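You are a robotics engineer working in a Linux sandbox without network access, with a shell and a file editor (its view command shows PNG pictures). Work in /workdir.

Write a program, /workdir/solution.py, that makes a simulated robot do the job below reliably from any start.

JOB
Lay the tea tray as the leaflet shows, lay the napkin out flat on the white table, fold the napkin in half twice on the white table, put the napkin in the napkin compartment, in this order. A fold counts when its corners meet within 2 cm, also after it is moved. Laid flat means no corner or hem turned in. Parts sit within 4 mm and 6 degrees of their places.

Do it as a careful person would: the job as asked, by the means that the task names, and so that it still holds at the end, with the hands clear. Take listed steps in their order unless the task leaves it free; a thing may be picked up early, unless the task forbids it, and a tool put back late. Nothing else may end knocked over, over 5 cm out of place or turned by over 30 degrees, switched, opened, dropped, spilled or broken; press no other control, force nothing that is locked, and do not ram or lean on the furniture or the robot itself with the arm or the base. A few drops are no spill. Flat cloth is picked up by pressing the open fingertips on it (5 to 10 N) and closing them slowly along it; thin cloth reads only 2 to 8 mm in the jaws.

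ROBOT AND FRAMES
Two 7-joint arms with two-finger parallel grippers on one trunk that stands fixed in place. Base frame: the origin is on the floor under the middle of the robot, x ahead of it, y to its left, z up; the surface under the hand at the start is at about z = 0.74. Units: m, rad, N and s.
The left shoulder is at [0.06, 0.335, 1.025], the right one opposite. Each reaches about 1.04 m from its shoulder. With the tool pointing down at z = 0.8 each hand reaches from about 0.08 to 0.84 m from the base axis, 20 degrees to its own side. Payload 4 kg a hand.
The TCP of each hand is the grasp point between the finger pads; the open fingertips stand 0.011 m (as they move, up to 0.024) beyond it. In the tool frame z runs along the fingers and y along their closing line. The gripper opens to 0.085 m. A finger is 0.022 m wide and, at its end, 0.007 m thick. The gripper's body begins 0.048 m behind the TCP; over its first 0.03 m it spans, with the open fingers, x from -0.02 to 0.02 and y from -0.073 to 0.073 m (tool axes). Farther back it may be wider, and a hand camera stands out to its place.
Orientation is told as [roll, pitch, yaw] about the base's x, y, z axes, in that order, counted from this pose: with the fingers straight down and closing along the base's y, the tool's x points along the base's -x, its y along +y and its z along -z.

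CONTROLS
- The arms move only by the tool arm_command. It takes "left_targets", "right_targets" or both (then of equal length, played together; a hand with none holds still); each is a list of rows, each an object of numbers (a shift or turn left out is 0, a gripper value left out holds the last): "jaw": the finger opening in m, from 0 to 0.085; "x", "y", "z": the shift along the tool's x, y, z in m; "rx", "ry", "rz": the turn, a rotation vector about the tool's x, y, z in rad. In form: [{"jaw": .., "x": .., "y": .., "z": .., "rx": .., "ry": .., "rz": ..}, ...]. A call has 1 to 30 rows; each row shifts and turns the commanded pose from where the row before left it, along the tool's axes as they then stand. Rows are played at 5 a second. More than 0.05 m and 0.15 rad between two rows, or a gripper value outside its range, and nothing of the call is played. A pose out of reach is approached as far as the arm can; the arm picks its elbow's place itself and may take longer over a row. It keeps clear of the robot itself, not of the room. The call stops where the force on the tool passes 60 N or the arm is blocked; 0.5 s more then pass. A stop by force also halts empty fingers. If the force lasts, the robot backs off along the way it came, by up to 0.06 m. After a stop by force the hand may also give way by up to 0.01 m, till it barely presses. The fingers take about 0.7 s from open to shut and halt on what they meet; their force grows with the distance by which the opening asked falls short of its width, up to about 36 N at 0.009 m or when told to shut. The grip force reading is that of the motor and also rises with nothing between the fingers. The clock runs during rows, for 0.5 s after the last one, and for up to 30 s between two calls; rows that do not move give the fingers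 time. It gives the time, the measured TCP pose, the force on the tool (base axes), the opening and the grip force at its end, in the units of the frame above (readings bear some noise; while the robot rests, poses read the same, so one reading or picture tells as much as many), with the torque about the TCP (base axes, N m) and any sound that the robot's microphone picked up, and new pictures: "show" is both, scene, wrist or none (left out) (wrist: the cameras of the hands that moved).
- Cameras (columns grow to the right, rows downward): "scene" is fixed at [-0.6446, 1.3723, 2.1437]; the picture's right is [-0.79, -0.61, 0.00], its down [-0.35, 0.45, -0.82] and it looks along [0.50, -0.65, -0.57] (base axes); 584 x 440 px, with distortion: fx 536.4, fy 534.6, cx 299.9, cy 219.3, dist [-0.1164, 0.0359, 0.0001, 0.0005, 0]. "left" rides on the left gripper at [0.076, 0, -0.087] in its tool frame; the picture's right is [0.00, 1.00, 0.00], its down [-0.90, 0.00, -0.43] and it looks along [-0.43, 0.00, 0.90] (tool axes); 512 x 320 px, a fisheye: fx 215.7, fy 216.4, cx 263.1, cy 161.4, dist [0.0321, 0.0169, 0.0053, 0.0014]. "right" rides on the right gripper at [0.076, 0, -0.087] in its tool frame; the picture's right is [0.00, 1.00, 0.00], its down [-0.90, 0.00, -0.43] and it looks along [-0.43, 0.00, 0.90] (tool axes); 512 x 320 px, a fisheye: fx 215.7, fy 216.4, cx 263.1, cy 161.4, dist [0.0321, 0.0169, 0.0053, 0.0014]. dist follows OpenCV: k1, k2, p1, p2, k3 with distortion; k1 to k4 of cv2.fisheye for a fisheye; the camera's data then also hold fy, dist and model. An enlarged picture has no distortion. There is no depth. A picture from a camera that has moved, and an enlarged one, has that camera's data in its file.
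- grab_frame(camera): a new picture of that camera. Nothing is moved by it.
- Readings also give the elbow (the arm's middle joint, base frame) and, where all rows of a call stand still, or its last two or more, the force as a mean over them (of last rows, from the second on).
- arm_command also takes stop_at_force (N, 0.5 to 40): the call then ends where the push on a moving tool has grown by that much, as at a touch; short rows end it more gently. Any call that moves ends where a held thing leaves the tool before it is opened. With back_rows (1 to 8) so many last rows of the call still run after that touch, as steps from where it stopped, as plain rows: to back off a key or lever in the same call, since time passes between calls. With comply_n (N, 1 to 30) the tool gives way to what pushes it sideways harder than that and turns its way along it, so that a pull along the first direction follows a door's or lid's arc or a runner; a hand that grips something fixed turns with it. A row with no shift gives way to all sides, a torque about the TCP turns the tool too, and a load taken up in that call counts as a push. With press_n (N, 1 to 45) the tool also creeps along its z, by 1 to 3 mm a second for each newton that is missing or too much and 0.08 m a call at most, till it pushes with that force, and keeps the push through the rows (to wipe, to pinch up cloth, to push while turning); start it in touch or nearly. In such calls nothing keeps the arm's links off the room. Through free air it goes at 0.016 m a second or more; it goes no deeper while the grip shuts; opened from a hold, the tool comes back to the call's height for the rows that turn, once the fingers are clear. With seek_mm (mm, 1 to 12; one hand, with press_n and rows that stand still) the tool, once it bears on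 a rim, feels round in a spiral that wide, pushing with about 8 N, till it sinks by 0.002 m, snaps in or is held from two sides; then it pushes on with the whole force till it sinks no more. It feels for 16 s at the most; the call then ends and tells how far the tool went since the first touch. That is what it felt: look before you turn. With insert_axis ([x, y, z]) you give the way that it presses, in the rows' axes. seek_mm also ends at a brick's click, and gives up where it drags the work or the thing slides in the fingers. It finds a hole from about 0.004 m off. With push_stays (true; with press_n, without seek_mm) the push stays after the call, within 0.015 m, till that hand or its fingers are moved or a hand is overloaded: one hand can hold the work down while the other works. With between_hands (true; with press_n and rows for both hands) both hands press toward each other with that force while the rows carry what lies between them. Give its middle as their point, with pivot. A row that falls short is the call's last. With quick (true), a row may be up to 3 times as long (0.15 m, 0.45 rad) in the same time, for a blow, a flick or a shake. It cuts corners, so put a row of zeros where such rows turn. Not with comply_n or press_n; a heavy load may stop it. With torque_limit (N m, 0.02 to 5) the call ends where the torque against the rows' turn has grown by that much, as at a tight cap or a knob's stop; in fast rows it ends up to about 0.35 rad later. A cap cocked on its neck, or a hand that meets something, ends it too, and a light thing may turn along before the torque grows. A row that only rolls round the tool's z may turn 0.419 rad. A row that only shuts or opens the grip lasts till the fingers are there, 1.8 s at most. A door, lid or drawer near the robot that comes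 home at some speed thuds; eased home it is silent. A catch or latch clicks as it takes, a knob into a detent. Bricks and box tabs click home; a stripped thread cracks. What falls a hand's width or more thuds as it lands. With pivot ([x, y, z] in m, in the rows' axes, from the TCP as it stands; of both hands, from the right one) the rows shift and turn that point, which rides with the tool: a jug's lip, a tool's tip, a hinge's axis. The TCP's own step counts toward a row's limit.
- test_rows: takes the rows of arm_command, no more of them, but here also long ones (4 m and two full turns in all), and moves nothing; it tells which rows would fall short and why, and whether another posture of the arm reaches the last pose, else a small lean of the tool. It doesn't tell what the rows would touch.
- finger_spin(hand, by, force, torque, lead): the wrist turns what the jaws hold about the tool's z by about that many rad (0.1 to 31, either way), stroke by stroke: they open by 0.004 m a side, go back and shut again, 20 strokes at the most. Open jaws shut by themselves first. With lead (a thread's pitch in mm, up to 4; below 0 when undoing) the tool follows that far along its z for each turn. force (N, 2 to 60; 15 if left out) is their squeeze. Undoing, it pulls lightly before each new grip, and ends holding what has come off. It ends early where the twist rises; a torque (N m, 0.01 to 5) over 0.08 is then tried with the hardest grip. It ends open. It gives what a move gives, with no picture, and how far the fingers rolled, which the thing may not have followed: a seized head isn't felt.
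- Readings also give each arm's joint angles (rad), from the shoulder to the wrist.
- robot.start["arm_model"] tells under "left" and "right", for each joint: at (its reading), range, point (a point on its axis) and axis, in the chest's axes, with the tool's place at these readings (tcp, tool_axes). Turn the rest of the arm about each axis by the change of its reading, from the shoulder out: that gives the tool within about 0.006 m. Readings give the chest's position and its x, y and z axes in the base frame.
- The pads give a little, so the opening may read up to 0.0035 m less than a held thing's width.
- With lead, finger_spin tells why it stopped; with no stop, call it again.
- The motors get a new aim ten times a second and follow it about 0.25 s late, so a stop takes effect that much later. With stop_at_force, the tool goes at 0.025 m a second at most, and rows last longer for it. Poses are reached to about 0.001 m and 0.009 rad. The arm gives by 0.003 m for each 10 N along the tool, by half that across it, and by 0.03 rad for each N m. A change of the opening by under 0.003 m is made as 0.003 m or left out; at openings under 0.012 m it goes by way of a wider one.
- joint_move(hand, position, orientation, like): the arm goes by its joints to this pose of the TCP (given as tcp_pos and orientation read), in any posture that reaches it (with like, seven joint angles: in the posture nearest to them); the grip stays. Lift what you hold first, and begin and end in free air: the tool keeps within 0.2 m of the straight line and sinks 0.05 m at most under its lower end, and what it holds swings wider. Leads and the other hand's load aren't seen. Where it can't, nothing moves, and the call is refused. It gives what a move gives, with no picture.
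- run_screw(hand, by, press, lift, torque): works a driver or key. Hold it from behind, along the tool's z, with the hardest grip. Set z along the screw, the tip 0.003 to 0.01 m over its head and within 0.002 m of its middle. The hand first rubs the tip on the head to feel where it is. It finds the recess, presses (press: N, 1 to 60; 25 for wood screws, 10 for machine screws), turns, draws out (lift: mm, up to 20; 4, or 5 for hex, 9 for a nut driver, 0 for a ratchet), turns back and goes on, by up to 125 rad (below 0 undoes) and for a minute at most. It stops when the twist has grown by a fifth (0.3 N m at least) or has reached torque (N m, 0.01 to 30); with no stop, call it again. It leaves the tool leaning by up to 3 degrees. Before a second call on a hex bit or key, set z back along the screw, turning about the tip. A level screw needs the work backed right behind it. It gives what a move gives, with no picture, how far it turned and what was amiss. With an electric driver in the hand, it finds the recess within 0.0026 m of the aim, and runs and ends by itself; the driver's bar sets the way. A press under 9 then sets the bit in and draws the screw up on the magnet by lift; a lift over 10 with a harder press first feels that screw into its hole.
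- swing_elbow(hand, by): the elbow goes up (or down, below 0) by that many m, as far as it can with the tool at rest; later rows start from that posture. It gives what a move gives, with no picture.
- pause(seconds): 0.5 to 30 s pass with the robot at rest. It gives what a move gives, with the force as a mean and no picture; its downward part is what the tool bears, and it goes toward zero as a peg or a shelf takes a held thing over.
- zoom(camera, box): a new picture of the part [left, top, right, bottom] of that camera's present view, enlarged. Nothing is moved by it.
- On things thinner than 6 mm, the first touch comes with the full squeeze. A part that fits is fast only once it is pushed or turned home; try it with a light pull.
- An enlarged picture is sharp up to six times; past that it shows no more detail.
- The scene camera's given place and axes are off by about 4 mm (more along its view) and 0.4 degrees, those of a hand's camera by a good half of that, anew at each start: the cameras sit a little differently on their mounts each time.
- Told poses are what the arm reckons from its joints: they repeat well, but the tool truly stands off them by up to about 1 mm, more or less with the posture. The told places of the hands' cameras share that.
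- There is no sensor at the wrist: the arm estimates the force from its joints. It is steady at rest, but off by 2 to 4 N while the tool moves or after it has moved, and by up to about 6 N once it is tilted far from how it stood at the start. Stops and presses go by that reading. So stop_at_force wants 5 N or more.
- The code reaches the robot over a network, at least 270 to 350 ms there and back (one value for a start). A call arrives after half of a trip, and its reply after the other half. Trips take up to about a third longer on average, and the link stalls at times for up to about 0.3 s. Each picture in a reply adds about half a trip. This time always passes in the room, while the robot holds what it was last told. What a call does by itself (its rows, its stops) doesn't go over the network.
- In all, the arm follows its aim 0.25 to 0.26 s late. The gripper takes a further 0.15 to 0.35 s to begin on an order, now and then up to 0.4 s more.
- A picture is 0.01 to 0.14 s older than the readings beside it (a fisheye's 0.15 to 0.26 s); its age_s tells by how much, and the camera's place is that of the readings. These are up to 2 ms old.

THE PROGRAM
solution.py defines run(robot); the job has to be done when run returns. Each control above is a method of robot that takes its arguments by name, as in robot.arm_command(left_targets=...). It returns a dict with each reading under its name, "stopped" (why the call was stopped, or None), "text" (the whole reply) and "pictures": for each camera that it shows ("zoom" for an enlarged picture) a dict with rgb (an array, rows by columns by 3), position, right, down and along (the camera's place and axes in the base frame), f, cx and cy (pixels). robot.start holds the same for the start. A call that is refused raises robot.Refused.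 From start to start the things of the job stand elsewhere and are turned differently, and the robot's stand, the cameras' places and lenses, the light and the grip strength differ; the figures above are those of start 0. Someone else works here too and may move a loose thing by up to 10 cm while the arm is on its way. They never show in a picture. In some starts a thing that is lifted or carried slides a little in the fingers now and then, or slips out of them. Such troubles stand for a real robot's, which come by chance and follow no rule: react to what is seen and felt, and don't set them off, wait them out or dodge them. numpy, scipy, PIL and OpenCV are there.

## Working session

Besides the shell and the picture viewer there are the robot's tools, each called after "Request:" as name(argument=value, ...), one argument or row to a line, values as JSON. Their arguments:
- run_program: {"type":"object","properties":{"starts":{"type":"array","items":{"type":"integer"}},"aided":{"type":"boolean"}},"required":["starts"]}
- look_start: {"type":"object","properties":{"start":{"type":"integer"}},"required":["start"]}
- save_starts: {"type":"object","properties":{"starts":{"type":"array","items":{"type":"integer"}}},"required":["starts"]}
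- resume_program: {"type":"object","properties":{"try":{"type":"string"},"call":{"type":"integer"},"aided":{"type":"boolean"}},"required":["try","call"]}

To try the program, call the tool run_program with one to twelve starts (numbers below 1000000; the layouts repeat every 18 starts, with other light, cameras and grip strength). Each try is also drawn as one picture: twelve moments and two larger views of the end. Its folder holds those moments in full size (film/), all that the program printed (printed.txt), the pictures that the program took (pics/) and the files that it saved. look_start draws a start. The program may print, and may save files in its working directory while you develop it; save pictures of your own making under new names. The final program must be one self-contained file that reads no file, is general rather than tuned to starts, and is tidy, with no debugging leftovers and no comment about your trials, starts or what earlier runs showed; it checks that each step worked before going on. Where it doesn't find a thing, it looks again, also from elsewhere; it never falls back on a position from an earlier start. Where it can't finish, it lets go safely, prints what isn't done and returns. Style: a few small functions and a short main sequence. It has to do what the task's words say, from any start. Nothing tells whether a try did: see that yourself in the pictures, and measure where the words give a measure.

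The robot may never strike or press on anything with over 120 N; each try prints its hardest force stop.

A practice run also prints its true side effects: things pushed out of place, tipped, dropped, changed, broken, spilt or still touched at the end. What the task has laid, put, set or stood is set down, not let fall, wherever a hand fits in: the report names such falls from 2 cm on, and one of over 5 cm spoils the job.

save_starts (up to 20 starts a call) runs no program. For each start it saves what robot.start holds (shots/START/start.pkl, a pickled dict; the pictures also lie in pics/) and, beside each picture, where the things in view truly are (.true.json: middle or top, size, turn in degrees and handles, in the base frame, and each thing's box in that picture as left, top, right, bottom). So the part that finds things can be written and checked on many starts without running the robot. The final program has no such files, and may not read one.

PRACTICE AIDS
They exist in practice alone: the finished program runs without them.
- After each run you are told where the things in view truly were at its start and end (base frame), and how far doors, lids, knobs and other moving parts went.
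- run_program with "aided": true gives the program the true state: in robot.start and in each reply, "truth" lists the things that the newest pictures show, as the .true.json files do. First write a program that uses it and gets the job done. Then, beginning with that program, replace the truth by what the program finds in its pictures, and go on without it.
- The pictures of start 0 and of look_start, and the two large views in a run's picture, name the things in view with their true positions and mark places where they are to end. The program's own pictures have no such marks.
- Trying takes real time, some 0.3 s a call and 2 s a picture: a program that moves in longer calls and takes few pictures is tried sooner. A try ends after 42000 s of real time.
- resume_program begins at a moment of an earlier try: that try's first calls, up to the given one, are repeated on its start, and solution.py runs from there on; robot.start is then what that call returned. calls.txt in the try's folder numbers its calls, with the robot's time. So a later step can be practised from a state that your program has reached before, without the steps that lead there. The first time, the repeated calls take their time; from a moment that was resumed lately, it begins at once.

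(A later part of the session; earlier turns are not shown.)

```bash
cd /workdir && cat src/fold.py src/main.py src/m7.py src/k2.py; cat src/hooks.py
```

```text
# ---------------------------------------------------------------- folding and stowing the napkin

# The doubled napkin lies a little askew, so that its near right corners hang over the table's edge and can be taken by their faces.
SKEW, OVERHANG, LEAN = 0.2, 0.022, 0.7
ALONG, ACROSS = toward(np.pi / 2 - SKEW), toward(-SKEW)

# The first fold's way down: how far before the end, how high, how far the fingers lean back.
DESCENT = ((0.175, 0.14, 0), (0.175, 0.075, 0.2), (0.1, 0.04, 0.45), (0.03, 0.02, 0.65), (0.012, 0.013, 0.65), (0, 0.008, 0.65))
# The second fold's way over: the part of the way, the height, the part of the right hand's half turn, the left hand's lean.
FLIP = ((0.03, 0.02, 0, 0.6), (0.12, 0.045, 0.1, 0.3), (0.32, 0.07, 0.35, -0.1), (0.52, 0.08, 0.6, -0.4),
        (0.77, 0.06, 0.85, -0.55), (0.93, 0.028, 1, -0.55), (1, 0.011, 1, -0.55))
# The way down into the compartment: how far before the end, how high.
DRAPE = ((0.1, 0.17), (0.085, 0.118), (0.03, 0.04), (0.012, 0.018), (0, 0.012))


def face_grip(hand, xy, up, way, lean):
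    """The pose that has the shut fingertips over a point, closing along way and leaning that way."""
    return leaned(Pose(at(xy, TABLE_Z + up + TIPS), wrap(heading(way) + np.pi / 2, SIDE[hand] * np.pi, np.pi)), lean * way)


def crease_grip(xy, up, turn, lean=0.65):
    """The right hand's pose on the first crease, leaning outward as far as it reaches and, past that, along the crease."""
    for tilt in [-a * ACROSS for a in np.arange(lean, 0.25, -0.03)] + [-min(lean, 0.25) * ACROSS + b * ALONG for b in np.arange(0, 1, 0.03)]:
        pose = leaned(Pose(at(xy, TABLE_Z + up + TIPS), -SKEW - np.pi * (0.5 + turn)), tilt)
        if norm(arm_span("right", pose)) < REACH:
            break
    return pose


class Folder(Napkin):
    """Folds the flat napkin and puts it in its compartment; leeway is added to what the checks of the folds allow."""

    def __init__(self, rig, tray, leeway):
        super().__init__(rig, tray)
        self.leeway = leeway

    def take_measure(self, cloth):
        """Find out how the left camera sits, and with it just where the table ends."""
        self.rig.calibrate("left", at(cloth.centre, TABLE_Z + 0.002), 0.2, Cloth)
        self.edge = self.find_edge(np.array([self.edge, self.right + 0.34]), 0.05)

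    def fold_once(self, cloth, corner):
        """Pinch up both ends of the middle thread, comb the hanging halves over the table's edge and lay them down.
        The right hand keeps its hold."""
        rig = self.rig
        ends = cloth.middle_row(Y, (0.016, 0.016))
        closing = heading(ends[0] - ends[1]) - np.pi / 2
        carry = self.pinch({h: Spot(xy, closing, -closing - SKEW, leeway=0) for h, xy in zip(HANDS, ends)}, jaw=0.042)
        self.check_hold(HANDS)
        right = corner + 0.122 * ACROSS + 0.016 * ALONG
        left = right + (self.span() - 0.002) * ALONG
        paths = {"left": [leaned(carry["left"]._replace(p=at(left - back * ACROSS, TABLE_Z + TIPS + up)), -lean * ACROSS) for back, up, lean in DESCENT],
                 "right": [crease_grip(right - back * ACROSS, up, 0, lean) for back, up, lean in DESCENT]}
        self.hang({h: path[0] for h, path in paths.items()}, 0.05)
        rig.move({h: path[1:] for h, path in paths.items()}, step=0.03)
        self.check_hold(HANDS)
        wide = opened(rig.pose("left"), 0.03)
        rig.go("left", wide, shifted(wide, 0.012 * ACROSS, 0.012), shifted(wide, 0.01 * ACROSS, 0.07))
        return self.see("left", corner + NAPKIN * (ALONG / 2 + ACROSS / 4), 0.18)

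    def take_by_faces(self, hand, corner, out, way):
        """Bring a finger up under a corner that points along out over the table's edge, and shut the other on it."""
        rig = self.rig

        def grip(depth, jaw=0.06):
            return opened(face_grip(hand, np.array([self.edge - 0.015, (corner + depth * way)[1]]), 0.002, way, LEAN), jaw)

        over = shifted(grip(-0.007), -0.025 * X, 0.07)
        upright = leaned(shifted(over, 0.08 * way, 0.1), -LEAN * way)
        rig.go(hand, shifted(upright, -0.14 * way) if hand == "right" else upright, over)
        corner = self.glance(hand, corner, 0.06).corner_near(corner, unit(out))
        under = raised(grip(0.027), -0.05)
        rig.go(hand, shifted(under, -0.025 * X), step=0.03)
        rig.go(hand, under, *[grip(0.019, jaw) for jaw in (0.06, 0.048, 0.036, 0.024, 0.016, 0.008, 0, 0, 0)], step=0.012)
        self.check_hold([hand])
        return corner

    def fold_twice(self, strip, corner):
        """Carry the right end of the doubled napkin over onto its left end."""
        rig = self.rig
        target = strip.farthest(ALONG - ACROSS)
        corner = self.take_by_faces("left", corner, -ALONG - ACROSS, ALONG)
        starts = {h: fingertips(rig.pose(h))[:2] for h in HANDS}

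        def carry(steps):
            ends = {h: target + ((starts[h] - corner) @ ACROSS + aside) * ACROSS - depth * ALONG
                    for h, aside, depth in (("left", 0.004, 0.019), ("right", 0.005, 0.012))}
            xy = {h: [starts[h] + s * (ends[h] - starts[h]) for s, *_ in steps] for h in HANDS}
            rig.move({"left": [face_grip("left", c, up, ALONG, lean) for c, (_, up, _, lean) in zip(xy["left"], steps)],
                      "right": [crease_grip(c - 0.008 * np.sin(np.pi * s) * ACROSS, up + 0.004, turn) for c, (s, up, turn, _) in zip(xy["right"], steps)]}, step=0.018)
            self.check_hold(HANDS)

        for steps in (FLIP[:4], FLIP[4:5]):
            carry(steps)
            target = self.glance("left", target, 0.06).corner_near(target, unit(ALONG - ACROSS))
        carry(FLIP[5:6])
        carry(FLIP[6:])
        self.let_go(["right"])
        self.let_go(["left"])
        self.clear()
        return self.see("left", target + NAPKIN / 4 * (ACROSS - ALONG), 0.13, TABLE_Z + 0.005)

    def check_folds(self, square):
        """Layers that have shifted on each other make the outline longer than half a hem, or notch its corner."""
        over = square.sides() - NAPKIN / 2
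        faults = (over.max(), (over[:2] + over[2:]).max() / 2, -over.min(), square.misfit(NAPKIN / 2)[0])
        if any(np.greater(faults, np.array([0.0105, 0.007, 0.016, 0.012]) + self.leeway)):
            raise Setback("the corners of the folded napkin do not meet")

    def fold(self, cloth):
        self.take_measure(cloth)
        corner = np.array([self.edge - OVERHANG, max(0.02, self.right - 0.01, 0.31 - 0.8 * self.edge)])
        strip = self.fold_once(self.find(), corner)
        if abs(strip.share - 0.5) > 0.05 or strip.overhang(-ACROSS) > 0.008 + self.leeway:
            raise Setback("the first fold is not in the middle")
        square = self.fold_twice(strip, corner)
        self.check_folds(square)
        return square

    def slide(self, square):
        """Press the folded napkin with the open fingers and slide it so that its near side hangs over the table's edge."""
        left, right = square.middle_line(Y)
        along = unit(left - right)
        across = np.array([along[1], -along[0]])
        corner = square.corner_near(square.farthest(along - across), unit(along - across))
        start = corner - 0.058 * along + 0.042 * across
        end = np.array([self.edge - OVERHANG + 0.042, max(start[1], 0.6 - 0.9 * self.edge)])
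        turn = wrap(np.pi / 2 - heading(along))
        self.touch({"left": Spot(start, heading(along), turn, end - start, 0)}, TABLE_Z + 0.009, 0.075)
        pose = self.rig.pose("left")
        slide = self.rig.rows({"left": [shifted(pose, end - start)._replace(yaw=pose.yaw + turn)]}, 0.006)
        self.rig.play({"left": [STILL] * 6 + slide["left"] + [STILL]}, press_n=7)
        self.lift_off(["left"])
        return self.see("left", end + 0.026 * X - 0.01 * Y, 0.13, TABLE_Z + 0.005)

    def slide_to_edge(self, square):
        for _ in range(3):
            square = self.slide(square)
            if abs(np.sort(square.corners()[:, 0])[:2] - self.edge + OVERHANG).max() < 0.008:
                return square
        raise Setback("the folded napkin would not slide to the table's edge")

    def stow(self, square, compartment):
        """Both hands take the napkin's near side, the left one at its four corners, and drape it into the compartment.
        The right hand then holds the layers down while the left one draws out from under them."""
        rig, ways, leans = self.rig, {"left": toward(SKEW - np.pi / 2), "right": Y}, {"left": LEAN, "right": 0.5}
        square = self.slide_to_edge(square)
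        for hand in HANDS:
            out = SIDE[hand] * Y - X
            self.take_by_faces(hand, square.farthest(out), out, ways[hand])
        starts = {h: fingertips(rig.pose(h))[:2] - 0.001 * SIDE[h] * Y for h in HANDS}
        shift = compartment - square.centre - 0.005 * X
        path = [(0.005 * X, 0.03), (0.06 * X, 0.17)] + [(shift + back * X, up) for back, up in DRAPE]
        for stops, step in ((path[:2], 0.02), (path[2:3], 0.025), (path[3:], 0.012)):
            rig.move({h: [face_grip(h, starts[h] + offset, up, ways[h], leans[h]) for offset, up in stops] for h in HANDS}, step)
            self.check_hold(HANDS)
        self.let_go(["right"], -Y)
        pin = face_grip("right", starts["left"] + shift + [0.008, -0.045], 0.02, Y, 0.4)._replace(jaw=0.0)
        rig.go("right", raised(pin, 0.05), pin)
        rig.play({"right": [STILL] * 8}, press_n=6, push_stays=True)
        self.let_go(["left"])
        self.lift_off(["right"])
        self.clear()
        square = self.see("right", compartment, 0.13, FLOOR_Z + 0.005)
        self.check_folds(square)
        if (abs(square.outline - compartment) > COMPARTMENT / 2).any():
            raise Setback("the napkin is not all in its compartment")


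# ---------------------------------------------------------------- the job

def put_napkin_away(rig, tray):
    """Lay the napkin flat, fold it twice and stow it; after a setback all three are done anew."""
    for count in range(5):
        napkin = Folder(rig, tray.xy, 0.0015 * count)
        cloth = napkin.spread()
        try:
            square = napkin.fold(cloth)
            tray.measure()
            napkin.stow(square, tray.compartment())
            return
        except Setback as setback:
            print("Folding and stowing the napkin:", setback)
            napkin.recover()
    raise Setback("the napkin could not be folded and stowed")


def check_tray(tray):
    """Look once more at the parts that show from above, and set right any that has been shifted."""
    tray.measure()
    for part in PARTS:
        if all(other.on != part.name for other in PARTS):
            tray.lay(part)


def run(robot):
    rig = Rig(robot)
    left_to_do = ["lay the tea tray", "lay the napkin flat, fold it twice and put it in its compartment", "check the tray"]
    try:
        rig.settle()
        rig.go("left", Pose(np.array([0.42, 0.5, 1.05]), np.pi, jaw=0.085))
        tray = Tray(rig)
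        for part in PARTS:
            tray.lay(part)
        left_to_do.pop(0)
        put_napkin_away(rig, tray)
        left_to_do.pop(0)
        check_tray(tray)
        print("The tray is laid and the folded napkin lies in its compartment.")
    except Setback as setback:
        print(f"Stopped, as {setback}. Not done:", "; ".join(left_to_do))
    rig.attempt({h: [raised(rig.pose(h), max(0.02, TABLE_Z + 0.3 - rig.pose(h).p[2]))._replace(jaw=0.085)] for h in HANDS})


_run=run
def _faults(s,square):
    over = square.sides() - NAPKIN / 2
    n=tr(s.rig,'napkin')
    log('CHECK',np.round(1000*np.array((over.max(), (over[:2] + over[2:]).max() / 2, -over.min(), square.misfit(NAPKIN / 2)[0])),1).tolist(),'leeway',s.leeway,corner_note(n) if n else '')
hook(Folder,'check_folds',before=_faults)
TR=[None]
hook(Tray,'__init__',after=lambda s,r,*a: TR.__setitem__(0,s))
hook(Folder,'__init__',before=lambda s,rig,*a: tray_note(rig,TR[0]))
hook(Folder,'spread',after=lambda s,r: log('FLAT real %.0f'%(time.time()-T0)))
hook(Folder,'fold_twice',after=lambda s,r,*a: close_looks(s,r,'left',TABLE_Z+0.003))
hook(Folder,'stow',after=lambda s,r,*a: log('DONE real %.0f'%(time.time()-T0)))
def run(robot):
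    CAP[0]=5400
    try:
        _run(robot)
        log('FIRST END real %.0f'%(time.time()-T0))
        while TR[0] and time.time()-T0<3600:
            put_napkin_away(RIG[0],TR[0])
            check_tray(TR[0])
    except Setback as e:
        log('SETBACK',e)
    except TimeUp:
        log('TIME UP')
    if TR[0]: tray_note(RIG[0],TR[0])
def run(robot):
    rig=Rig(robot)
    tray=np.array(tr(rig,'white table')['top'][:2])-[0.14,0.2]; log(tray)
    rig.settle()
    nap=Folder(rig,tray,0)
    rig.reply=robot.start
    nap.check_hold=lambda hands,*a: rep(rig,'hold',hands)
    nap.check_folds=lambda *a:None
    class Fake(Cloth):
        def __init__(s,c): s.c=np.array(c); s.outline=s.c; s.centre=s.c.mean(0)
        def corners(s): return s.c
        def corner_near(s,xy,out): return xy
    quad=lambda o,a,b:[o,o+a,o+a+b,o+b]
    K=np.array([nap.edge - OVERHANG, max(0.02, nap.right - 0.01, 0.31 - 0.8 * nap.edge)])
    K2=K+0.274*ALONG; K3=np.array([nap.edge-OVERHANG,max(K2[1],0.66-0.9*nap.edge)])
    sq=Fake(quad(K3,-0.137*Y,0.137*X))
    def see(hand,xy,half,z=0):
        rig.go(hand, viewpoint(hand, xy, min(0.46, 0.1 + 1.4 * half), SIDE[hand] * np.pi)); return Fake([xy])
    nap.see=see; nap.glance=lambda *a: sq; nap.slide_to_edge=lambda s: sq
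    see('left',sq.centre,0.13)
    rig.go('right',viewpoint('right',tray+[0.04,-0.02],0.45,-np.pi))
    move=rig.move
    def mv(ways,step=0.047):
        for h,w in ways.items():
            e=max(norm(in_reach(h,p).tilt-p.tilt) for p in w)
            if e>0.05: log('  leaned',h,'%.2f'%e,np.round(w[-1].p,2).tolist())
        move(ways,step)
        for h,w in ways.items():
            e=norm(rig.pose(h).p-w[-1].p)
            if e>0.003: log('  off',h,'%.3f'%e,np.round(w[-1].p,2).tolist())
    rig.move=mv
    try:
        nap.stow(sq,tray-0.06*X)
        log('OK')
    except Setback as e:
        log('SETBACK',e)


# ---- development hooks
import time, os, builtins, json
T0=time.time(); N=[0]; RIG=[None]
def log(*a):
    with open('log.txt','a') as f: builtins.print(*a,file=f)
def print(*a): log('PRINT',*a)
def tr(rig,name):
    t=[t for t in (getattr(rig,'reply',{}).get('truth') or rig.robot.start.get('truth') or []) if t['name']==name]
    return t[0] if t else None
def variant(n):
    for k in range(1000):
        try: os.mkdir(f'/workdir/tmp/var/{k}'); return k%n
        except FileExistsError: pass
def rep(rig,tag,hands=HANDS):
    r=rig.last
    log(tag,'t',r.get('time'),'real %.0f'%(time.time()-T0),*[f"| {h[0]} jaw {1000*r[h+'_gripper_width']:.1f} p {np.round(r[h+'_tcp_pos'],3).tolist()} yaw {np.degrees(rig.pose(h).yaw):.0f} tilt {np.degrees(norm(rig.pose(h).tilt)):.0f} F {np.round(r[h+'_contact_force']).astype(int).tolist()}" for h in hands])
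def hook(cls,name,before=None,after=None):
    f=getattr(cls,name)
    def g(self,*a,**k):
        if before: before(self,*a,**k)
        r=f(self,*a,**k)
        if after: after(self,r,*a,**k)
        return r
    setattr(cls,name,g)
hook(Rig,'__init__',after=lambda s,r,*a: RIG.__setitem__(0,s))
WALL=[]
def _played(s,r,*a,**k):
    if not WALL: t=tr(s,'white table'); WALL.append(t['top'][1]-0.69 if t else -9)
    if s.last['right_elbow'][1]-WALL[0]<0.13: log('  ELBOW gap %.3f'%(s.last['right_elbow'][1]-WALL[0]),'t',s.last['time'])
    if r: log('  STOPPED',r[:110])
    for l in s.last['text'].split('\n'):
        if 'out of reach' in l: log('  REACH t',s.last['time'],l[:5],l[l.find('row'):][:160],s.last[l[:5].strip()+'_joint angles'] if l[:5].strip() in HANDS else '')
hook(Rig,'play',after=_played)
def corner_note(n):
    c=np.array(n['own_corners']); d=norm(c[:,None]-c[None])
    if d.max()<0.08:
        c=c[ORDER or np.argsort(-c[:,2])]; e=np.round(1000*(c-c.mean(0))).astype(int)
        return 'SPREAD %.0f x %s y %s z %s'%(1000*d.max(),e[:,0].tolist(),e[:,1].tolist(),np.round(1000*(c[:,2]-TABLE_Z)).astype(int).tolist())
    if n['lies_open']>0.4 and np.sort(d,1)[:,1].max()<0.05:
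        pr=[(ORDER[1],ORDER[0]),(ORDER[2],ORDER[3])] if ORDER else [(i,j) for i in range(4) for j in range(i) if d[i,j]<0.05]
        return 'PAIRS %s'%[np.round(1000*(c[i]-c[j])).astype(int).tolist() for i,j in pr]
    return 'open %.2f hems %s z %s'%(n['lies_open'],np.round(1000*norm(c-np.roll(c,1,0))).astype(int).tolist(),np.round(1000*(c[:,2]-TABLE_Z)).astype(int).tolist())
def _cloth(s,r,plan):
    if plan.xy.shape[0]<180: return
    im=np.ascontiguousarray(np.clip(plan.colours()[...,::-1]*170,0,255).astype(np.uint8))
    ij=lambda q:tuple(int(round(v)) for v in ((np.array(q[:2])-plan.xy[0,0])/plan.res)[::-1])
    for q in s.outline[::4]: cv2.circle(im,ij(q),0,(0,0,255))
    n=tr(RIG[0],'napkin')
    if n:
        for k,q in enumerate(n['own_corners']): cv2.circle(im,ij(q),4,(255,0,0),1); cv2.putText(im,str(k),tuple(np.add(ij(q),(5,0)).tolist()),0,0.5,(255,0,0))
    lo=np.maximum(np.array(ij(s.outline.min(0)))-30,0); hi=np.array(ij(s.outline.max(0)))+30
    cv2.imwrite(f'v{N[0]:02d}.png',im[lo[1]:hi[1],lo[0]:hi[0]])
    try:
        log('VIEW',N[0],'t',RIG[0].last.get('time'),'area %.2f'%s.share,'sides',np.round(1000*norm(s.corners()-np.roll(s.corners(),1,0))).astype(int).tolist(),'misfit',np.round(1000*np.array(s.misfit(NAPKIN))).astype(int).tolist()[:2],
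        'over %.0f %.0f'%(1000*s.overhang(-X),1000*s.overhang(Y)) if s.share<0.6 else '',corner_note(n) if n else '','top %.0f'%(1000*(n['top_z']-TABLE_Z)) if n else '')
    except Exception as e: log('VIEW',N[0],e)
    N[0]+=1
def tray_note(rig,tray):
    rig.reply=rig.robot.grab_frame(camera='scene'); out=[]
    t=tr(rig,'tea tray')
    for p in PARTS:
        n=tr(rig,p.name)
        if n and t: out.append('%.1f'%(1000*norm(np.array(n['centre'][:2])-t['centre'][:2]-p.place)))
    log('TRAY off',*out,'real %.0f'%(time.time()-T0))
class _Spy:
    def __init__(s,robot): s.r=robot
    def __getattr__(s,k): return getattr(s.r,k)
    def zoom(s,**k):
        RIG[0].reply=s.r.zoom(**k); return RIG[0].reply
    def swing_elbow(s,**k):
        e=RIG[0].last['right_elbow']; r=s.r.swing_elbow(**k); log('  swing',np.round(e,2).tolist(),'->',np.round(r['right_elbow'],2).tolist()); return r
    def joint_move(s,**k):
        log('  settle',k['hand'],RIG[0].last[k['hand']+'_joint angles']); return s.r.joint_move(**k)
hook(Rig,'__init__',after=lambda s,r,robot: setattr(s,'robot',_Spy(robot)))
if 'Cloth' in globals():
    hook(Cloth,'__init__',after=_cloth)
    hook(Hands,'stretch',after=lambda s,r,span: log('  stretch to %.3f got %.3f'%(span,s.span())))
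    for _n in ('untangle','lay_by','unbend','fold_once','fold_twice','stow'): hook(Folder,_n,before=lambda s,*a,_n=_n,**k: log('DO',_n,'real %.0f'%(time.time()-T0),*([np.round(a[0].inward,1).tolist()] if _n=='lay_by' else [])))
    hook(Hands,'pinch',after=lambda s,r,spots,**k: rep(s.rig,'  pinched',list(spots)))
VAR={}; ORDER=[]; SN=[0]
def snap(rig,tag,cam='right'):
    rig.reply=rig.robot.grab_frame(camera=cam); n=tr(rig,'napkin')
    cv2.imwrite(f's{SN[0]:02d}_{tag}.png',rig.reply['pictures'][cam]['rgb'][...,::-1]); SN[0]+=1
    if n: log('   snap',tag,'jaw %.1f'%(1000*rig.width(cam)),corner_note(n))
def _order(s,*a):
    c=np.array(tr(s.rig,'napkin')['own_corners']); r=np.argsort(c[:,1]); R,L=sorted(r[:2],key=lambda i:c[i,0]),sorted(r[2:],key=lambda i:c[i,0])
    ORDER[:]=[int(i) for i in (R[1],R[0],L[0],L[1])]; log('ORDER ABCD',ORDER,'z',np.round(1000*(c[ORDER,2]-TABLE_Z)).astype(int).tolist())
if 'Folder' in globals():
    hook(Folder,'fold_once',before=lambda *a: _order(*a))
    hook(Folder,'spread',before=lambda s: ORDER.clear())
    hook(Folder,'find_edge',after=lambda s,r,*a: log('edge err %.1f'%(1000*(r-tr(s.rig,'white table')['top'][0]+0.35))))
    STAGE=['']; REF=[None]; CAP=[1e9]; ZN=[0]
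    def trace(rig,tag,cam='left'):
        rig.reply=rig.robot.grab_frame(camera=cam); n=tr(rig,'napkin')
        if n and ORDER:
            c=np.array(n['own_corners'])[ORDER]
            if REF[0] is None: REF[0]=at(c[3],TABLE_Z)
            e=np.round(1000*(c-REF[0])).astype(int); d=norm(c[:,None]-c[None]).max()
            log('   tr %-9s'%tag,'jaws %.1f %.1f'%(1000*rig.width('left'),1000*rig.width('right')),'B-A',(e[1]-e[0]).tolist(),'C-D',(e[2]-e[3]).tolist(),'D',e[3].tolist(),*(['A-D',(e[0]-e[3]).tolist(),'S %.0f'%(1000*d)] if d<0.06 else []))
    def stage(name):
        def f(s,*a,**k): STAGE[0]=name; REF[0]=None
        return f
    hook(Folder,'fold_twice',before=stage('fold2'),after=stage(''))
    hook(Folder,'stow',before=stage('stow'),after=stage(''))
    hook(Folder,'recover',before=stage(''))
    hook(Hands,'check_hold',after=lambda s,r,hands,*a: STAGE[0] and trace(s.rig,STAGE[0]))
    hook(Hands,'let_go',after=lambda s,r,hands,*a: STAGE[0] and trace(s.rig,'let '+hands[0]))
    def _looked(s,pic,hand,centre,half):
        n=tr(s,'napkin')
        with open('looks.jsonl','a') as f: builtins.print(json.dumps(dict(k=ZN[0],view=N[0],stage=STAGE[0],hand=hand,centre=centre.tolist(),half=half,order=list(ORDER),napkin=n,cam={k:np.array(v).tolist() for k,v in pic.items() if k!='rgb'})),file=f)
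        ZN[0]+=1
    hook(Rig,'look',after=_looked)
    def _near(s,r,xy,out):
        n=tr(RIG[0],'napkin')
        if n and ORDER:
            c=np.array(n['own_corners'])[ORDER]; c=c[norm(c[:,:2]-r)<0.035]
            log('   corner seen; true at',np.round(1000*(c[:,:2]-r)).astype(int).tolist())
    hook(Cloth,'corner_near',after=_near)
    class TimeUp(Exception): pass
    def _cap(s):
        if time.time()-T0>CAP[0]: raise TimeUp()
    hook(Folder,'find',before=_cap)
    def close_looks(s,square,hand,z):
        c=square.corners(); STAGE[0]='close'
        for w in (Y-X,-Y-X):
            try: s.see(hand,c[np.argmax(c@w)],0.05,z)
            except Setback as e: log('close look',e)
        STAGE[0]=''
    def _gap(s,r,xy,inward):
        c=np.array(tr(RIG[0],'napkin')['own_corners']); k=np.argmin(norm(c[:,:2]-xy))
        GAPS.append('c%d gap %.1f z %.0f in %.0f'%(k,1000*r.gap,1000*(c[k,2]-TABLE_Z),1000*(c[k,:2]-r.xy)@inward))
    GAPS=[]
    hook(Cloth,'corner',after=_gap)
    hook(Folder,'bent_corners',before=lambda *a: GAPS.clear(),after=lambda *a: log('  gaps',' | '.join(GAPS)))
```

```bash
cd /workdir && cat src/tray.py; cat lg2.sh
```

```text
# ---------------------------------------------------------------- seeing the tray and its parts

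FLOOR_Z, RIM_Z = TABLE_Z + 0.006, TABLE_Z + 0.016
TRAY, COMPARTMENT = np.array([0.335, 0.24]), np.array([0.198, 0.224])

# place: from the tray's middle, as the leaflet shows it; on: the part beneath; seat: how high the foot then stands over the tray's floor.
# grip: the width that is gripped, and the fingertips' height over the foot.
# rings: edges (height, radius, how far a spout stands out). bands: looks (colour, height, radii, weight).
Part = namedtuple("Part", "name radius height place on seat grip rings bands")
PARTS = [
    Part("coaster", 0.029, 0.016, (0.1036, -0.072), None, 0.0, (0.058, 0.003), [(0.015, 0.0288, 0)],
         [("wood", 0.016, 0.013, 0.027, 1), ("wood", 0.016, 0.032, 0.036, -1), ("red", 0.016, 0, 0.016, -4)]),
    Part("teacup", 0.0275, 0.066, (0.1036, -0.072), "coaster", 0.009, (0.054, 0.036), [(0.0655, 0.0271, 0), (0.0655, 0.0246, 0)],
         [("green", 0.066, 0.0245, 0.0272, 1.2), ("green", 0.066, 0, 0.022, -2)]),
    Part("teacup cover", 0.028, 0.027, (0.1036, -0.072), "teacup", 0.068, (0.015, 0.017), [(0.009, 0.0279, 0), (0.0265, 0.0075, 0)],
         [("wood", 0.011, 0.016, 0.026, 0.5), ("wood", 0.011, 0.032, 0.036, -0.5), ("red", 0.027, 0, 0.006, 0.5), ("red", 0.011, 0.016, 0.026, -1)]),
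    Part("sugar pot", 0.025, 0.042, (0.1036, 0.004), None, 0.0, (0.05, 0.014), [(0.0415, 0.0249, 0), (0.0415, 0.0223, 0)],
         [("blue", 0.042, 0.022, 0.025, 1.2), ("blue", 0.042, 0, 0.02, -2)]),
    Part("sugar pot lid", 0.025, 0.027, (0.1036, 0.004), "sugar pot", 0.035, (0.015, 0.017), [(0.009, 0.0248, 0), (0.0265, 0.0075, 0)],
         [("blue", 0.011, 0, 0.023, 1), ("blue", 0.011, 0.029, 0.033, -1)]),
    Part("creamer", 0.022, 0.052, (0.1036, 0.074), None, 0.0, (0.04, 0.01), [(0.052, 0.018, 0.0054), (0.052, 0.0163, 0.0054), (0.045, 0.0139, 0.001)],
         [("light", 0.052, 0.0145, 0.0175, 1.3), ("light", 0.04, 0, 0.01, -1.3), ("odd", 0.052, 0, 0.03, -3)]),
]

# Where a part stands: its middle, the height of its foot and the heading of its spout.
Stand = namedtuple("Stand", "xy z spout", defaults=(TABLE_Z, 0.0))


def tints(plan):
    """How much each spot of a map looks like each of the parts' colours."""
    r, g, b = plan.colours().transpose(2, 0, 1)
    warm, reddish = b < 0.75 * r, g - b < 0.52 * (r - b)
    green, blue = g > 1.05 * np.maximum(r, b) + 0.01, b > 1.12 * r + 0.02
    return dict(wood=warm & ~reddish, red=warm & reddish, green=green, blue=blue & ~green,
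                light=np.minimum(np.minimum(r, b), 1.15), odd=green | blue | (warm & ~reddish) | (g < 0.12))


def tray_shape(plan):
    return Shape(plan, tints(plan)["red"], "tea tray")


def spot_part(pic, part, centre, half, z):
    """Where near centre a picture looks most like a part whose foot is at z, and how much (1 at best)."""
    plans = {height: Plan(pic, centre, half + 0.036, z + height) for height in {band[1] for band in part.bands}}
    radii = 0.001 * np.hypot(*np.mgrid[-36:37, -36:37])
    likeness = 0
    for colour, height, inner, outer, weight in part.bands:
        band = (radii >= inner) & (radii <= outer)
        likeness = likeness + weight * cv2.filter2D(tints(plans[height])[colour].astype(np.float32), -1, band / band.sum())[36:-36, 36:-36]
    best = np.unravel_index(np.argmax(likeness), likeness.shape)
    return float(likeness[best]), plans[height].xy[36:-36, 36:-36][best]


def fit_rings(pic, part, stand):
    """The stand near this one at which the part's edges show the most contrast."""
    image = cv2.GaussianBlur(pic["rgb"].astype(np.float32), (0, 0), 1.0)
    angles = np.arange(-np.pi, np.pi, np.pi / 90)

    def contrast(tries):
        total = 0
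        for height, radius, spout in part.rings:
            sides = []
            for off in (-0.0006, 0.0006):
                reach = radius + spout * np.exp(-(angles / 0.335) ** 2) + off
                ring = tries[:, None, :2] + reach[:, None] * np.moveaxis(toward(angles + tries[:, 2:]), 0, -1)
                pixels = project(pic, np.dstack([ring, np.full(ring.shape[:2], stand.z + height)]))
                sides.append(cv2.remap(image, pixels.astype(np.float32), None, cv2.INTER_LINEAR))
            total = total + np.sqrt(norm(sides[0] - sides[1])).mean(1) * np.sqrt(radius)
        return total

    best = np.array([*stand.xy, stand.spout])
    spouted = any(ring[2] for ring in part.rings)
    for shift, turn in ((0.007, 0), (0.0007, np.pi), (0.001, 0.12), (0.0003, 0.03)):
        shifts = np.linspace(-shift, shift, 21 if turn == 0 else 5)
        turns = np.linspace(-turn, turn, 91 if turn > 1 else 13) if spouted and turn else [0.0]
        tries = best + np.stack(np.meshgrid(shifts, shifts, turns), -1).reshape(-1, 3)
        best = tries[np.argmax(contrast(tries))]
    return Stand(best[:2], stand.z, best[2])


# ---------------------------------------------------------------- laying the tray

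PITCHES, YAWS = np.radians(np.arange(-32, 33, 4)), np.radians(np.arange(-400, 41, 10))
SPOUT = np.pi / 2             # the heading of the creamer's spout on the tray, as the leaflet shows it


def grip_on(part, stand, yaw, pitch):
    width, height = part.grip
    return fingertips_on(stand.xy, stand.z + height, yaw, pitch, width)._replace(jaw=width + 0.016)


def gripper_balls(pose):
    """Balls (x, y, z, radius) that stand for the whole hand with its fingers."""
    half, tip = pose.jaw / 2, TIPS - 1.5 * pose.jaw ** 2
    finger = np.array([[x, half + 0.004, tip - 0.004, 0.005] for x in (-0.007, 0.007)] + [[x, half + 0.006, tip - 0.02, 0.007] for x in (-0.006, 0.006)]
                      + [[0, half + 0.012, tip - 0.04, 0.015], [0, half / 2 + 0.032, -0.05, 0.022]])
    balls = np.vstack([finger, finger * [1, -1, 1, 1], HAND_BALLS[4:]])
    return np.c_[pose.p + balls[:, :3] @ axes(pose).T, balls[:, 3]]


def clearance(balls, blocks):
    """The least gap between balls and blocks (x, y, half length, half width, rounding, top)."""
    aside = norm(np.maximum(abs(balls[:, None, :2] - blocks[:, :2]) - blocks[:, 2:4], 0)) - blocks[:, 4]
    above = balls[:, None, 2] - blocks[:, 5]
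    return (np.where(above > 0, np.hypot(np.maximum(aside, 0), above), aside) - balls[:, 3:]).min()


class Tray:
    """Finds the tray and lays it with the right hand."""

    def __init__(self, rig):
        self.rig, self.stands, self.laid = rig, {}, set()
        self.find()

    def look(self, xy, height, half, over=None):
        self.rig.go("right", viewpoint("right", xy if over is None else over, height, -np.pi if half > 0.2 else None))
        return self.rig.look("right", at(xy, RIM_Z), half)

    def find(self):
        """Look for the tray from place to place, and measure it from three sides."""
        for xy in np.array([[0.52, -0.16], [0.55, 0.05], [0.5, -0.3]]):
            try:
                shape = tray_shape(Plan(self.look(xy, 0.46, 0.33), xy, 0.33, RIM_Z))
                if abs(shape.area / TRAY.prod() - 1) < 0.2:
                    corners = self.rig.calibrate("right", at(shape.centre, RIM_Z), 0.22, tray_shape)
                    self.xy, self.yaw = corners.mean(0), heading(corners[1] + corners[2] - corners[0] - corners[3])
                    return
            except Setback as setback:
                print("Looking for the tray:", setback)
        raise Setback("the tea tray was not found")

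    def measure(self):
        """Look whether the tray has been shifted, and with it the parts that stand on it."""
        pic = self.look(self.xy, 0.45, 0.26, self.xy + [0.04, -0.02])
        shape = tray_shape(Plan(pic, self.xy, 0.29, RIM_Z))
        if norm(shape.corners().mean(0) - self.xy) > 0.005:
            old_xy, old_yaw = self.xy, self.yaw
            self.find()
            for name, stand in self.stands.items():
                if stand.z > TABLE_Z:
                    self.stands[name] = stand._replace(xy=self.xy + turned(stand.xy - old_xy, self.yaw - old_yaw))
        return pic

    def compartment(self):
        return self.xy + turned(-0.06 * X, self.yaw)

    def level_at(self, xy):
        return FLOOR_Z if all(abs(xy - self.xy) < TRAY / 2) else TABLE_Z

    def survey(self, wanted):
        """Find the parts that are still to be laid, from more and more places till the wanted one is seen."""
        found = {part.name: (0.6, None) for part in PARTS if part.name not in self.laid}
        for count, offset in enumerate([None, (0.06, -0.24), (0.2, -0.25), (-0.08, -0.28), (0.0, 0.2)]):
            centre = self.xy + (offset or 0)
            pic = self.look(centre, 0.46, 0.33) if offset else self.measure()
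            for part in PARTS:
                if part.name in found:
                    found[part.name] = max(found[part.name], spot_part(pic, part, centre, 0.29, TABLE_Z), key=lambda f: f[0])
            if offset and min(score for score, _ in found.values()) > 0.7:
                break
        self.stands.update({name: Stand(xy, self.level_at(xy)) for name, (_, xy) in found.items() if xy is not None})
        if found[wanted.name][1] is None:
            raise Setback(f"the {wanted.name} was not found")

    def recognise(self, pic, part, stand):
        score, xy = spot_part(pic, part, stand.xy, 0.03, stand.z)
        if score < 0.55:
            raise Setback(f"the {part.name} is not where it was")
        return fit_rings(pic, part, stand._replace(xy=xy))

    def locate(self, part):
        """Measure a part from right above it."""
        stand = self.stands[part.name]
        over = np.maximum(stand.xy, self.xy + [-1, -0.38])
        self.stands[part.name] = self.recognise(self.look(stand.xy, 0.29, 0.08, over), part, stand)
        return self.stands[part.name]

    def goal(self, part):
        xy = self.xy + turned(part.place, self.yaw)
        return Stand((xy + self.stands[part.on].xy) / 2 if part.on else xy, FLOOR_Z + part.seat, self.yaw + SPOUT)

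    def blocks(self, moving):
        """What is in the way of a part: the other parts, the tray's rims, and the wall at the table's end."""
        others = [(*self.stands[p.name].xy, 0, 0, p.radius, self.stands[p.name].z + p.height) for p in PARTS if p is not moving and p.name in self.stands]
        rims = [(*(self.xy + x * X), 0, TRAY[1] / 2, 0.004, RIM_Z + 0.002) for x in (-0.1635, 0.043, 0.1635)]
        rims += [(*(self.xy + y * Y), TRAY[0] / 2, 0, 0.004, RIM_Z + 0.002) for y in (-0.116, 0.116)]
        return np.array(others + rims + [(*(self.xy - 0.99 * Y), 1, 0, 0.5, 3)])

    def choose_grip(self, part, stand, goal):
        """The poses in which to take a part and to set it down: clear of all else, and as upright as reach allows.
        Behind the tray the leaflet may stand close to a part's left."""
        blocks, spouted = self.blocks(part), part.rings[0][2] > 0
        turn = wrap(goal.spout - stand.spout) if spouted else 0.0

        def cost(where, yaw, pitch):
            pose = grip_on(part, where, yaw, pitch)
            if abs(yaw - mid_yaw("right", pose)) > 2.7 or not NEAR < norm(arm_span("right", pose)) < REACH - 0.003:
                return np.inf
            on_spout = spouted and abs(np.sin(yaw - where.spout)) > 0.7
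            balls = gripper_balls(pose)
            leaflet = np.array([[*(where.xy + [0.2, 0.25]), 0.2, 0.2, 0, TABLE_Z + 0.12]])
            by_leaflet = all(where.xy - self.xy > [0.17, -0.3]) * max(0, 0.012 - clearance(balls, leaflet))
            return 2 * on_spout + 100 * max(0, 0.012 - clearance(balls, blocks)) + 10 * by_leaflet + abs(pitch) / 2

        takes = np.array([[cost(stand, yaw, pitch) for yaw in YAWS] for pitch in PITCHES])
        puts = np.array([[cost(goal, yaw + turn, pitch) for yaw in YAWS] for pitch in PITCHES])
        apart = YAWS - YAWS[:, None]
        total = takes[:, :, None] + puts[:, None] + 0.03 * abs(apart + turn) + np.where(spouted & (abs(wrap(apart)) > 0.01), np.inf, 0)
        if not np.isfinite(total.min()):
            raise Setback(f"the {part.name} is out of reach")
        k, i, j = np.unravel_index(np.argmin(total), total.shape)
        return grip_on(part, stand, YAWS[i], PITCHES[k]), grip_on(part, goal, YAWS[j] + turn, PITCHES[k])

    def route(self, part, stand, goal, take, put):
        """Poses that carry a part low over the table and round the tall things, and turn it over the empty compartment.
        They leave room for the part to sag in the fingers."""
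        pitch = take.tilt @ toward(take.yaw)
        lane = at((self.xy[0] - 0.02, goal.xy[1]), put.yaw)
        knots = [at(stand.xy, take.yaw), at(np.minimum(stand.xy, [self.xy[0] + 0.12, 1]), take.yaw), at(lane, take.yaw), lane, at(goal.xy, put.yaw)]
        if norm(goal.xy - stand.xy) < 0.02 and abs(put.yaw - take.yaw) < 0.5:
            knots = [knots[0], knots[-1]]
        stops = np.vstack([np.linspace(a, b, 2 + int(norm((b - a) / [0.022, 0.022, 0.14])))[1:] for a, b in zip(knots[:1] + knots, knots)])
        blocks, feet, sag = self.blocks(part), [], min(part.height - part.grip[1], 0.018)
        for *xy, yaw in stops:
            ring = np.array([[*(xy + part.radius * toward(a)), TABLE_Z - sag, 0] for a in np.arange(12) * np.pi / 6])
            balls = np.vstack([ring, gripper_balls(grip_on(part, Stand(xy), yaw, pitch)._replace(jaw=part.grip[0]))])
            feet.append(next((up for up in np.arange(0.028, 0.15, 0.004) if clearance(balls + [0, 0, up, 0], blocks) > 0.008), 0.15))
        feet[-1] = max(feet[-1], goal.z - TABLE_Z + sag + 0.008)
        steps = np.arange(len(feet))
        feet = np.max(feet - 0.025 * np.maximum(abs(steps - steps[:, None]) - 1, 0), axis=1)
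        return [grip_on(part, Stand(stop[:2], TABLE_Z + up), stop[2], pitch)._replace(jaw=None) for stop, up in zip(stops, feet)]

    def holds(self, part):
        return abs(self.rig.width("right") - part.grip[0] + 0.001) < 0.006

    def take(self, part, stand, grip):
        rig = self.rig
        hover = raised(grip, part.height - part.grip[1] + 0.02)._replace(jaw=2 * part.radius + 0.016)
        rig.go("right", raised(hover, max(0, TABLE_Z + 0.15 - hover.p[2])), hover)
        if norm(self.recognise(rig.look("right", at(stand.xy, stand.z + part.height), 0.05), part, stand).xy - stand.xy) > 0.007:
            raise Setback(f"the {part.name} has been moved")
        if rig.attempt({"right": [grip]}, step=0.01, stop_at_force=12):
            raise Setback(f"the fingers met something on the way to the {part.name}")
        rig.play({"right": [{"jaw": part.grip[0] + 0.004}, {"jaw": 0.0}, {"jaw": 0.0}]})
        if not self.holds(part):
            raise Setback(f"the {part.name} is not in the fingers")

    def set_down(self, part, grip):
        """Lower a part till it bears on something, and let it go."""
        rig = self.rig
        rig.go("right", raised(grip, min(0.028, rig.pose("right").p[2] - grip.p[2]))._replace(jaw=None), step=0.02)
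        rig.attempt({"right": [raised(grip, -0.008)._replace(jaw=None)]}, step=0.0015, stop_at_force=6)
        self.withdraw(grip.jaw)

    def withdraw(self, jaw):
        rig = self.rig
        rig.play({"right": [{"jaw": jaw}, {"jaw": jaw}]})
        rig.attempt({"right": [raised(rig.pose("right"), max(0.05, TABLE_Z + 0.16 - rig.pose("right").p[2]))]})

    def bring(self, part, stand, goal):
        take, put = self.choose_grip(part, stand, goal)
        route = self.route(part, stand, goal, take, put)
        carrying = False
        try:
            self.take(part, stand, take)
            carrying = True
            self.rig.go("right", *route, step=0.025)
            self.set_down(part, put)
        except Setback:
            if carrying and self.holds(part):
                self.rig.attempt({"right": [raised(self.rig.pose("right"), 0.05), raised(take, 0.12)._replace(jaw=None)]})
                self.set_down(part, take)
            else:
                self.withdraw(take.jaw)
            raise
        self.stands[part.name] = goal

    def misplaced(self, part, leeway):
        stand, goal = self.locate(part), self.goal(part)
        askew = abs(wrap(stand.spout - goal.spout)) if part.rings[0][2] else 0.0
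        return max(norm(stand.xy - goal.xy) / 0.004, askew / np.radians(6)) > leeway

    def lay(self, part):
        """Bring a part to its place, and again till it is seen to sit there. One that was laid before is only checked, if it still does."""
        lost, leeway = part.name not in self.laid, 0.85 if part.name in self.laid else 0.4
        self.laid.discard(part.name)
        for _ in range(9):
            try:
                if lost:
                    self.survey(part)
                if not self.misplaced(part, leeway):
                    self.laid.add(part.name)
                    return
                self.bring(part, self.stands[part.name], self.goal(part))
                self.measure()
                lost, leeway = False, min(leeway + 0.1, 0.9)
            except Setback as setback:
                print(f"Laying the {part.name}:", setback)
                lost = True
        raise Setback(f"the {part.name} could not be laid")
#!/bin/bash
# lg2.sh NNN starts... : compact log
n=$1; shift
for s in "$@"; do d=/workdir/runs/${n}_start$s; echo "== $s"; sed -E -e 's/, /,/g; s/ F \[[-0-9,]*\]//g; s/ t [0-9.]+//; s/ real [0-9]+//; s/ p \[([0-9.]+),([-0-9.]+),[0-9.]+\]/ (\1,\2)/g; s/ tilt 0//g; s/ sides \[[0-9,]*\]//; s/ over [-0-9]+ [-0-9]+ open [0-9.]+//; s/  open [0-9.]+//; s/^VIEW /V/; s/; the commanded.*//' $d/log.txt | grep -v 'settle\|stretch\|changed by as much\|PRINT.*stopped in' | awk '{k=$0; sub(/^V[0-9]+ /,"",k); sub(/misfit.*hems/,"",k); if(k!=p) print; p=k}' | cut -c1-${W:-150}; grep -A8 Traceback $d/printed.txt 2>/dev/null; done
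```

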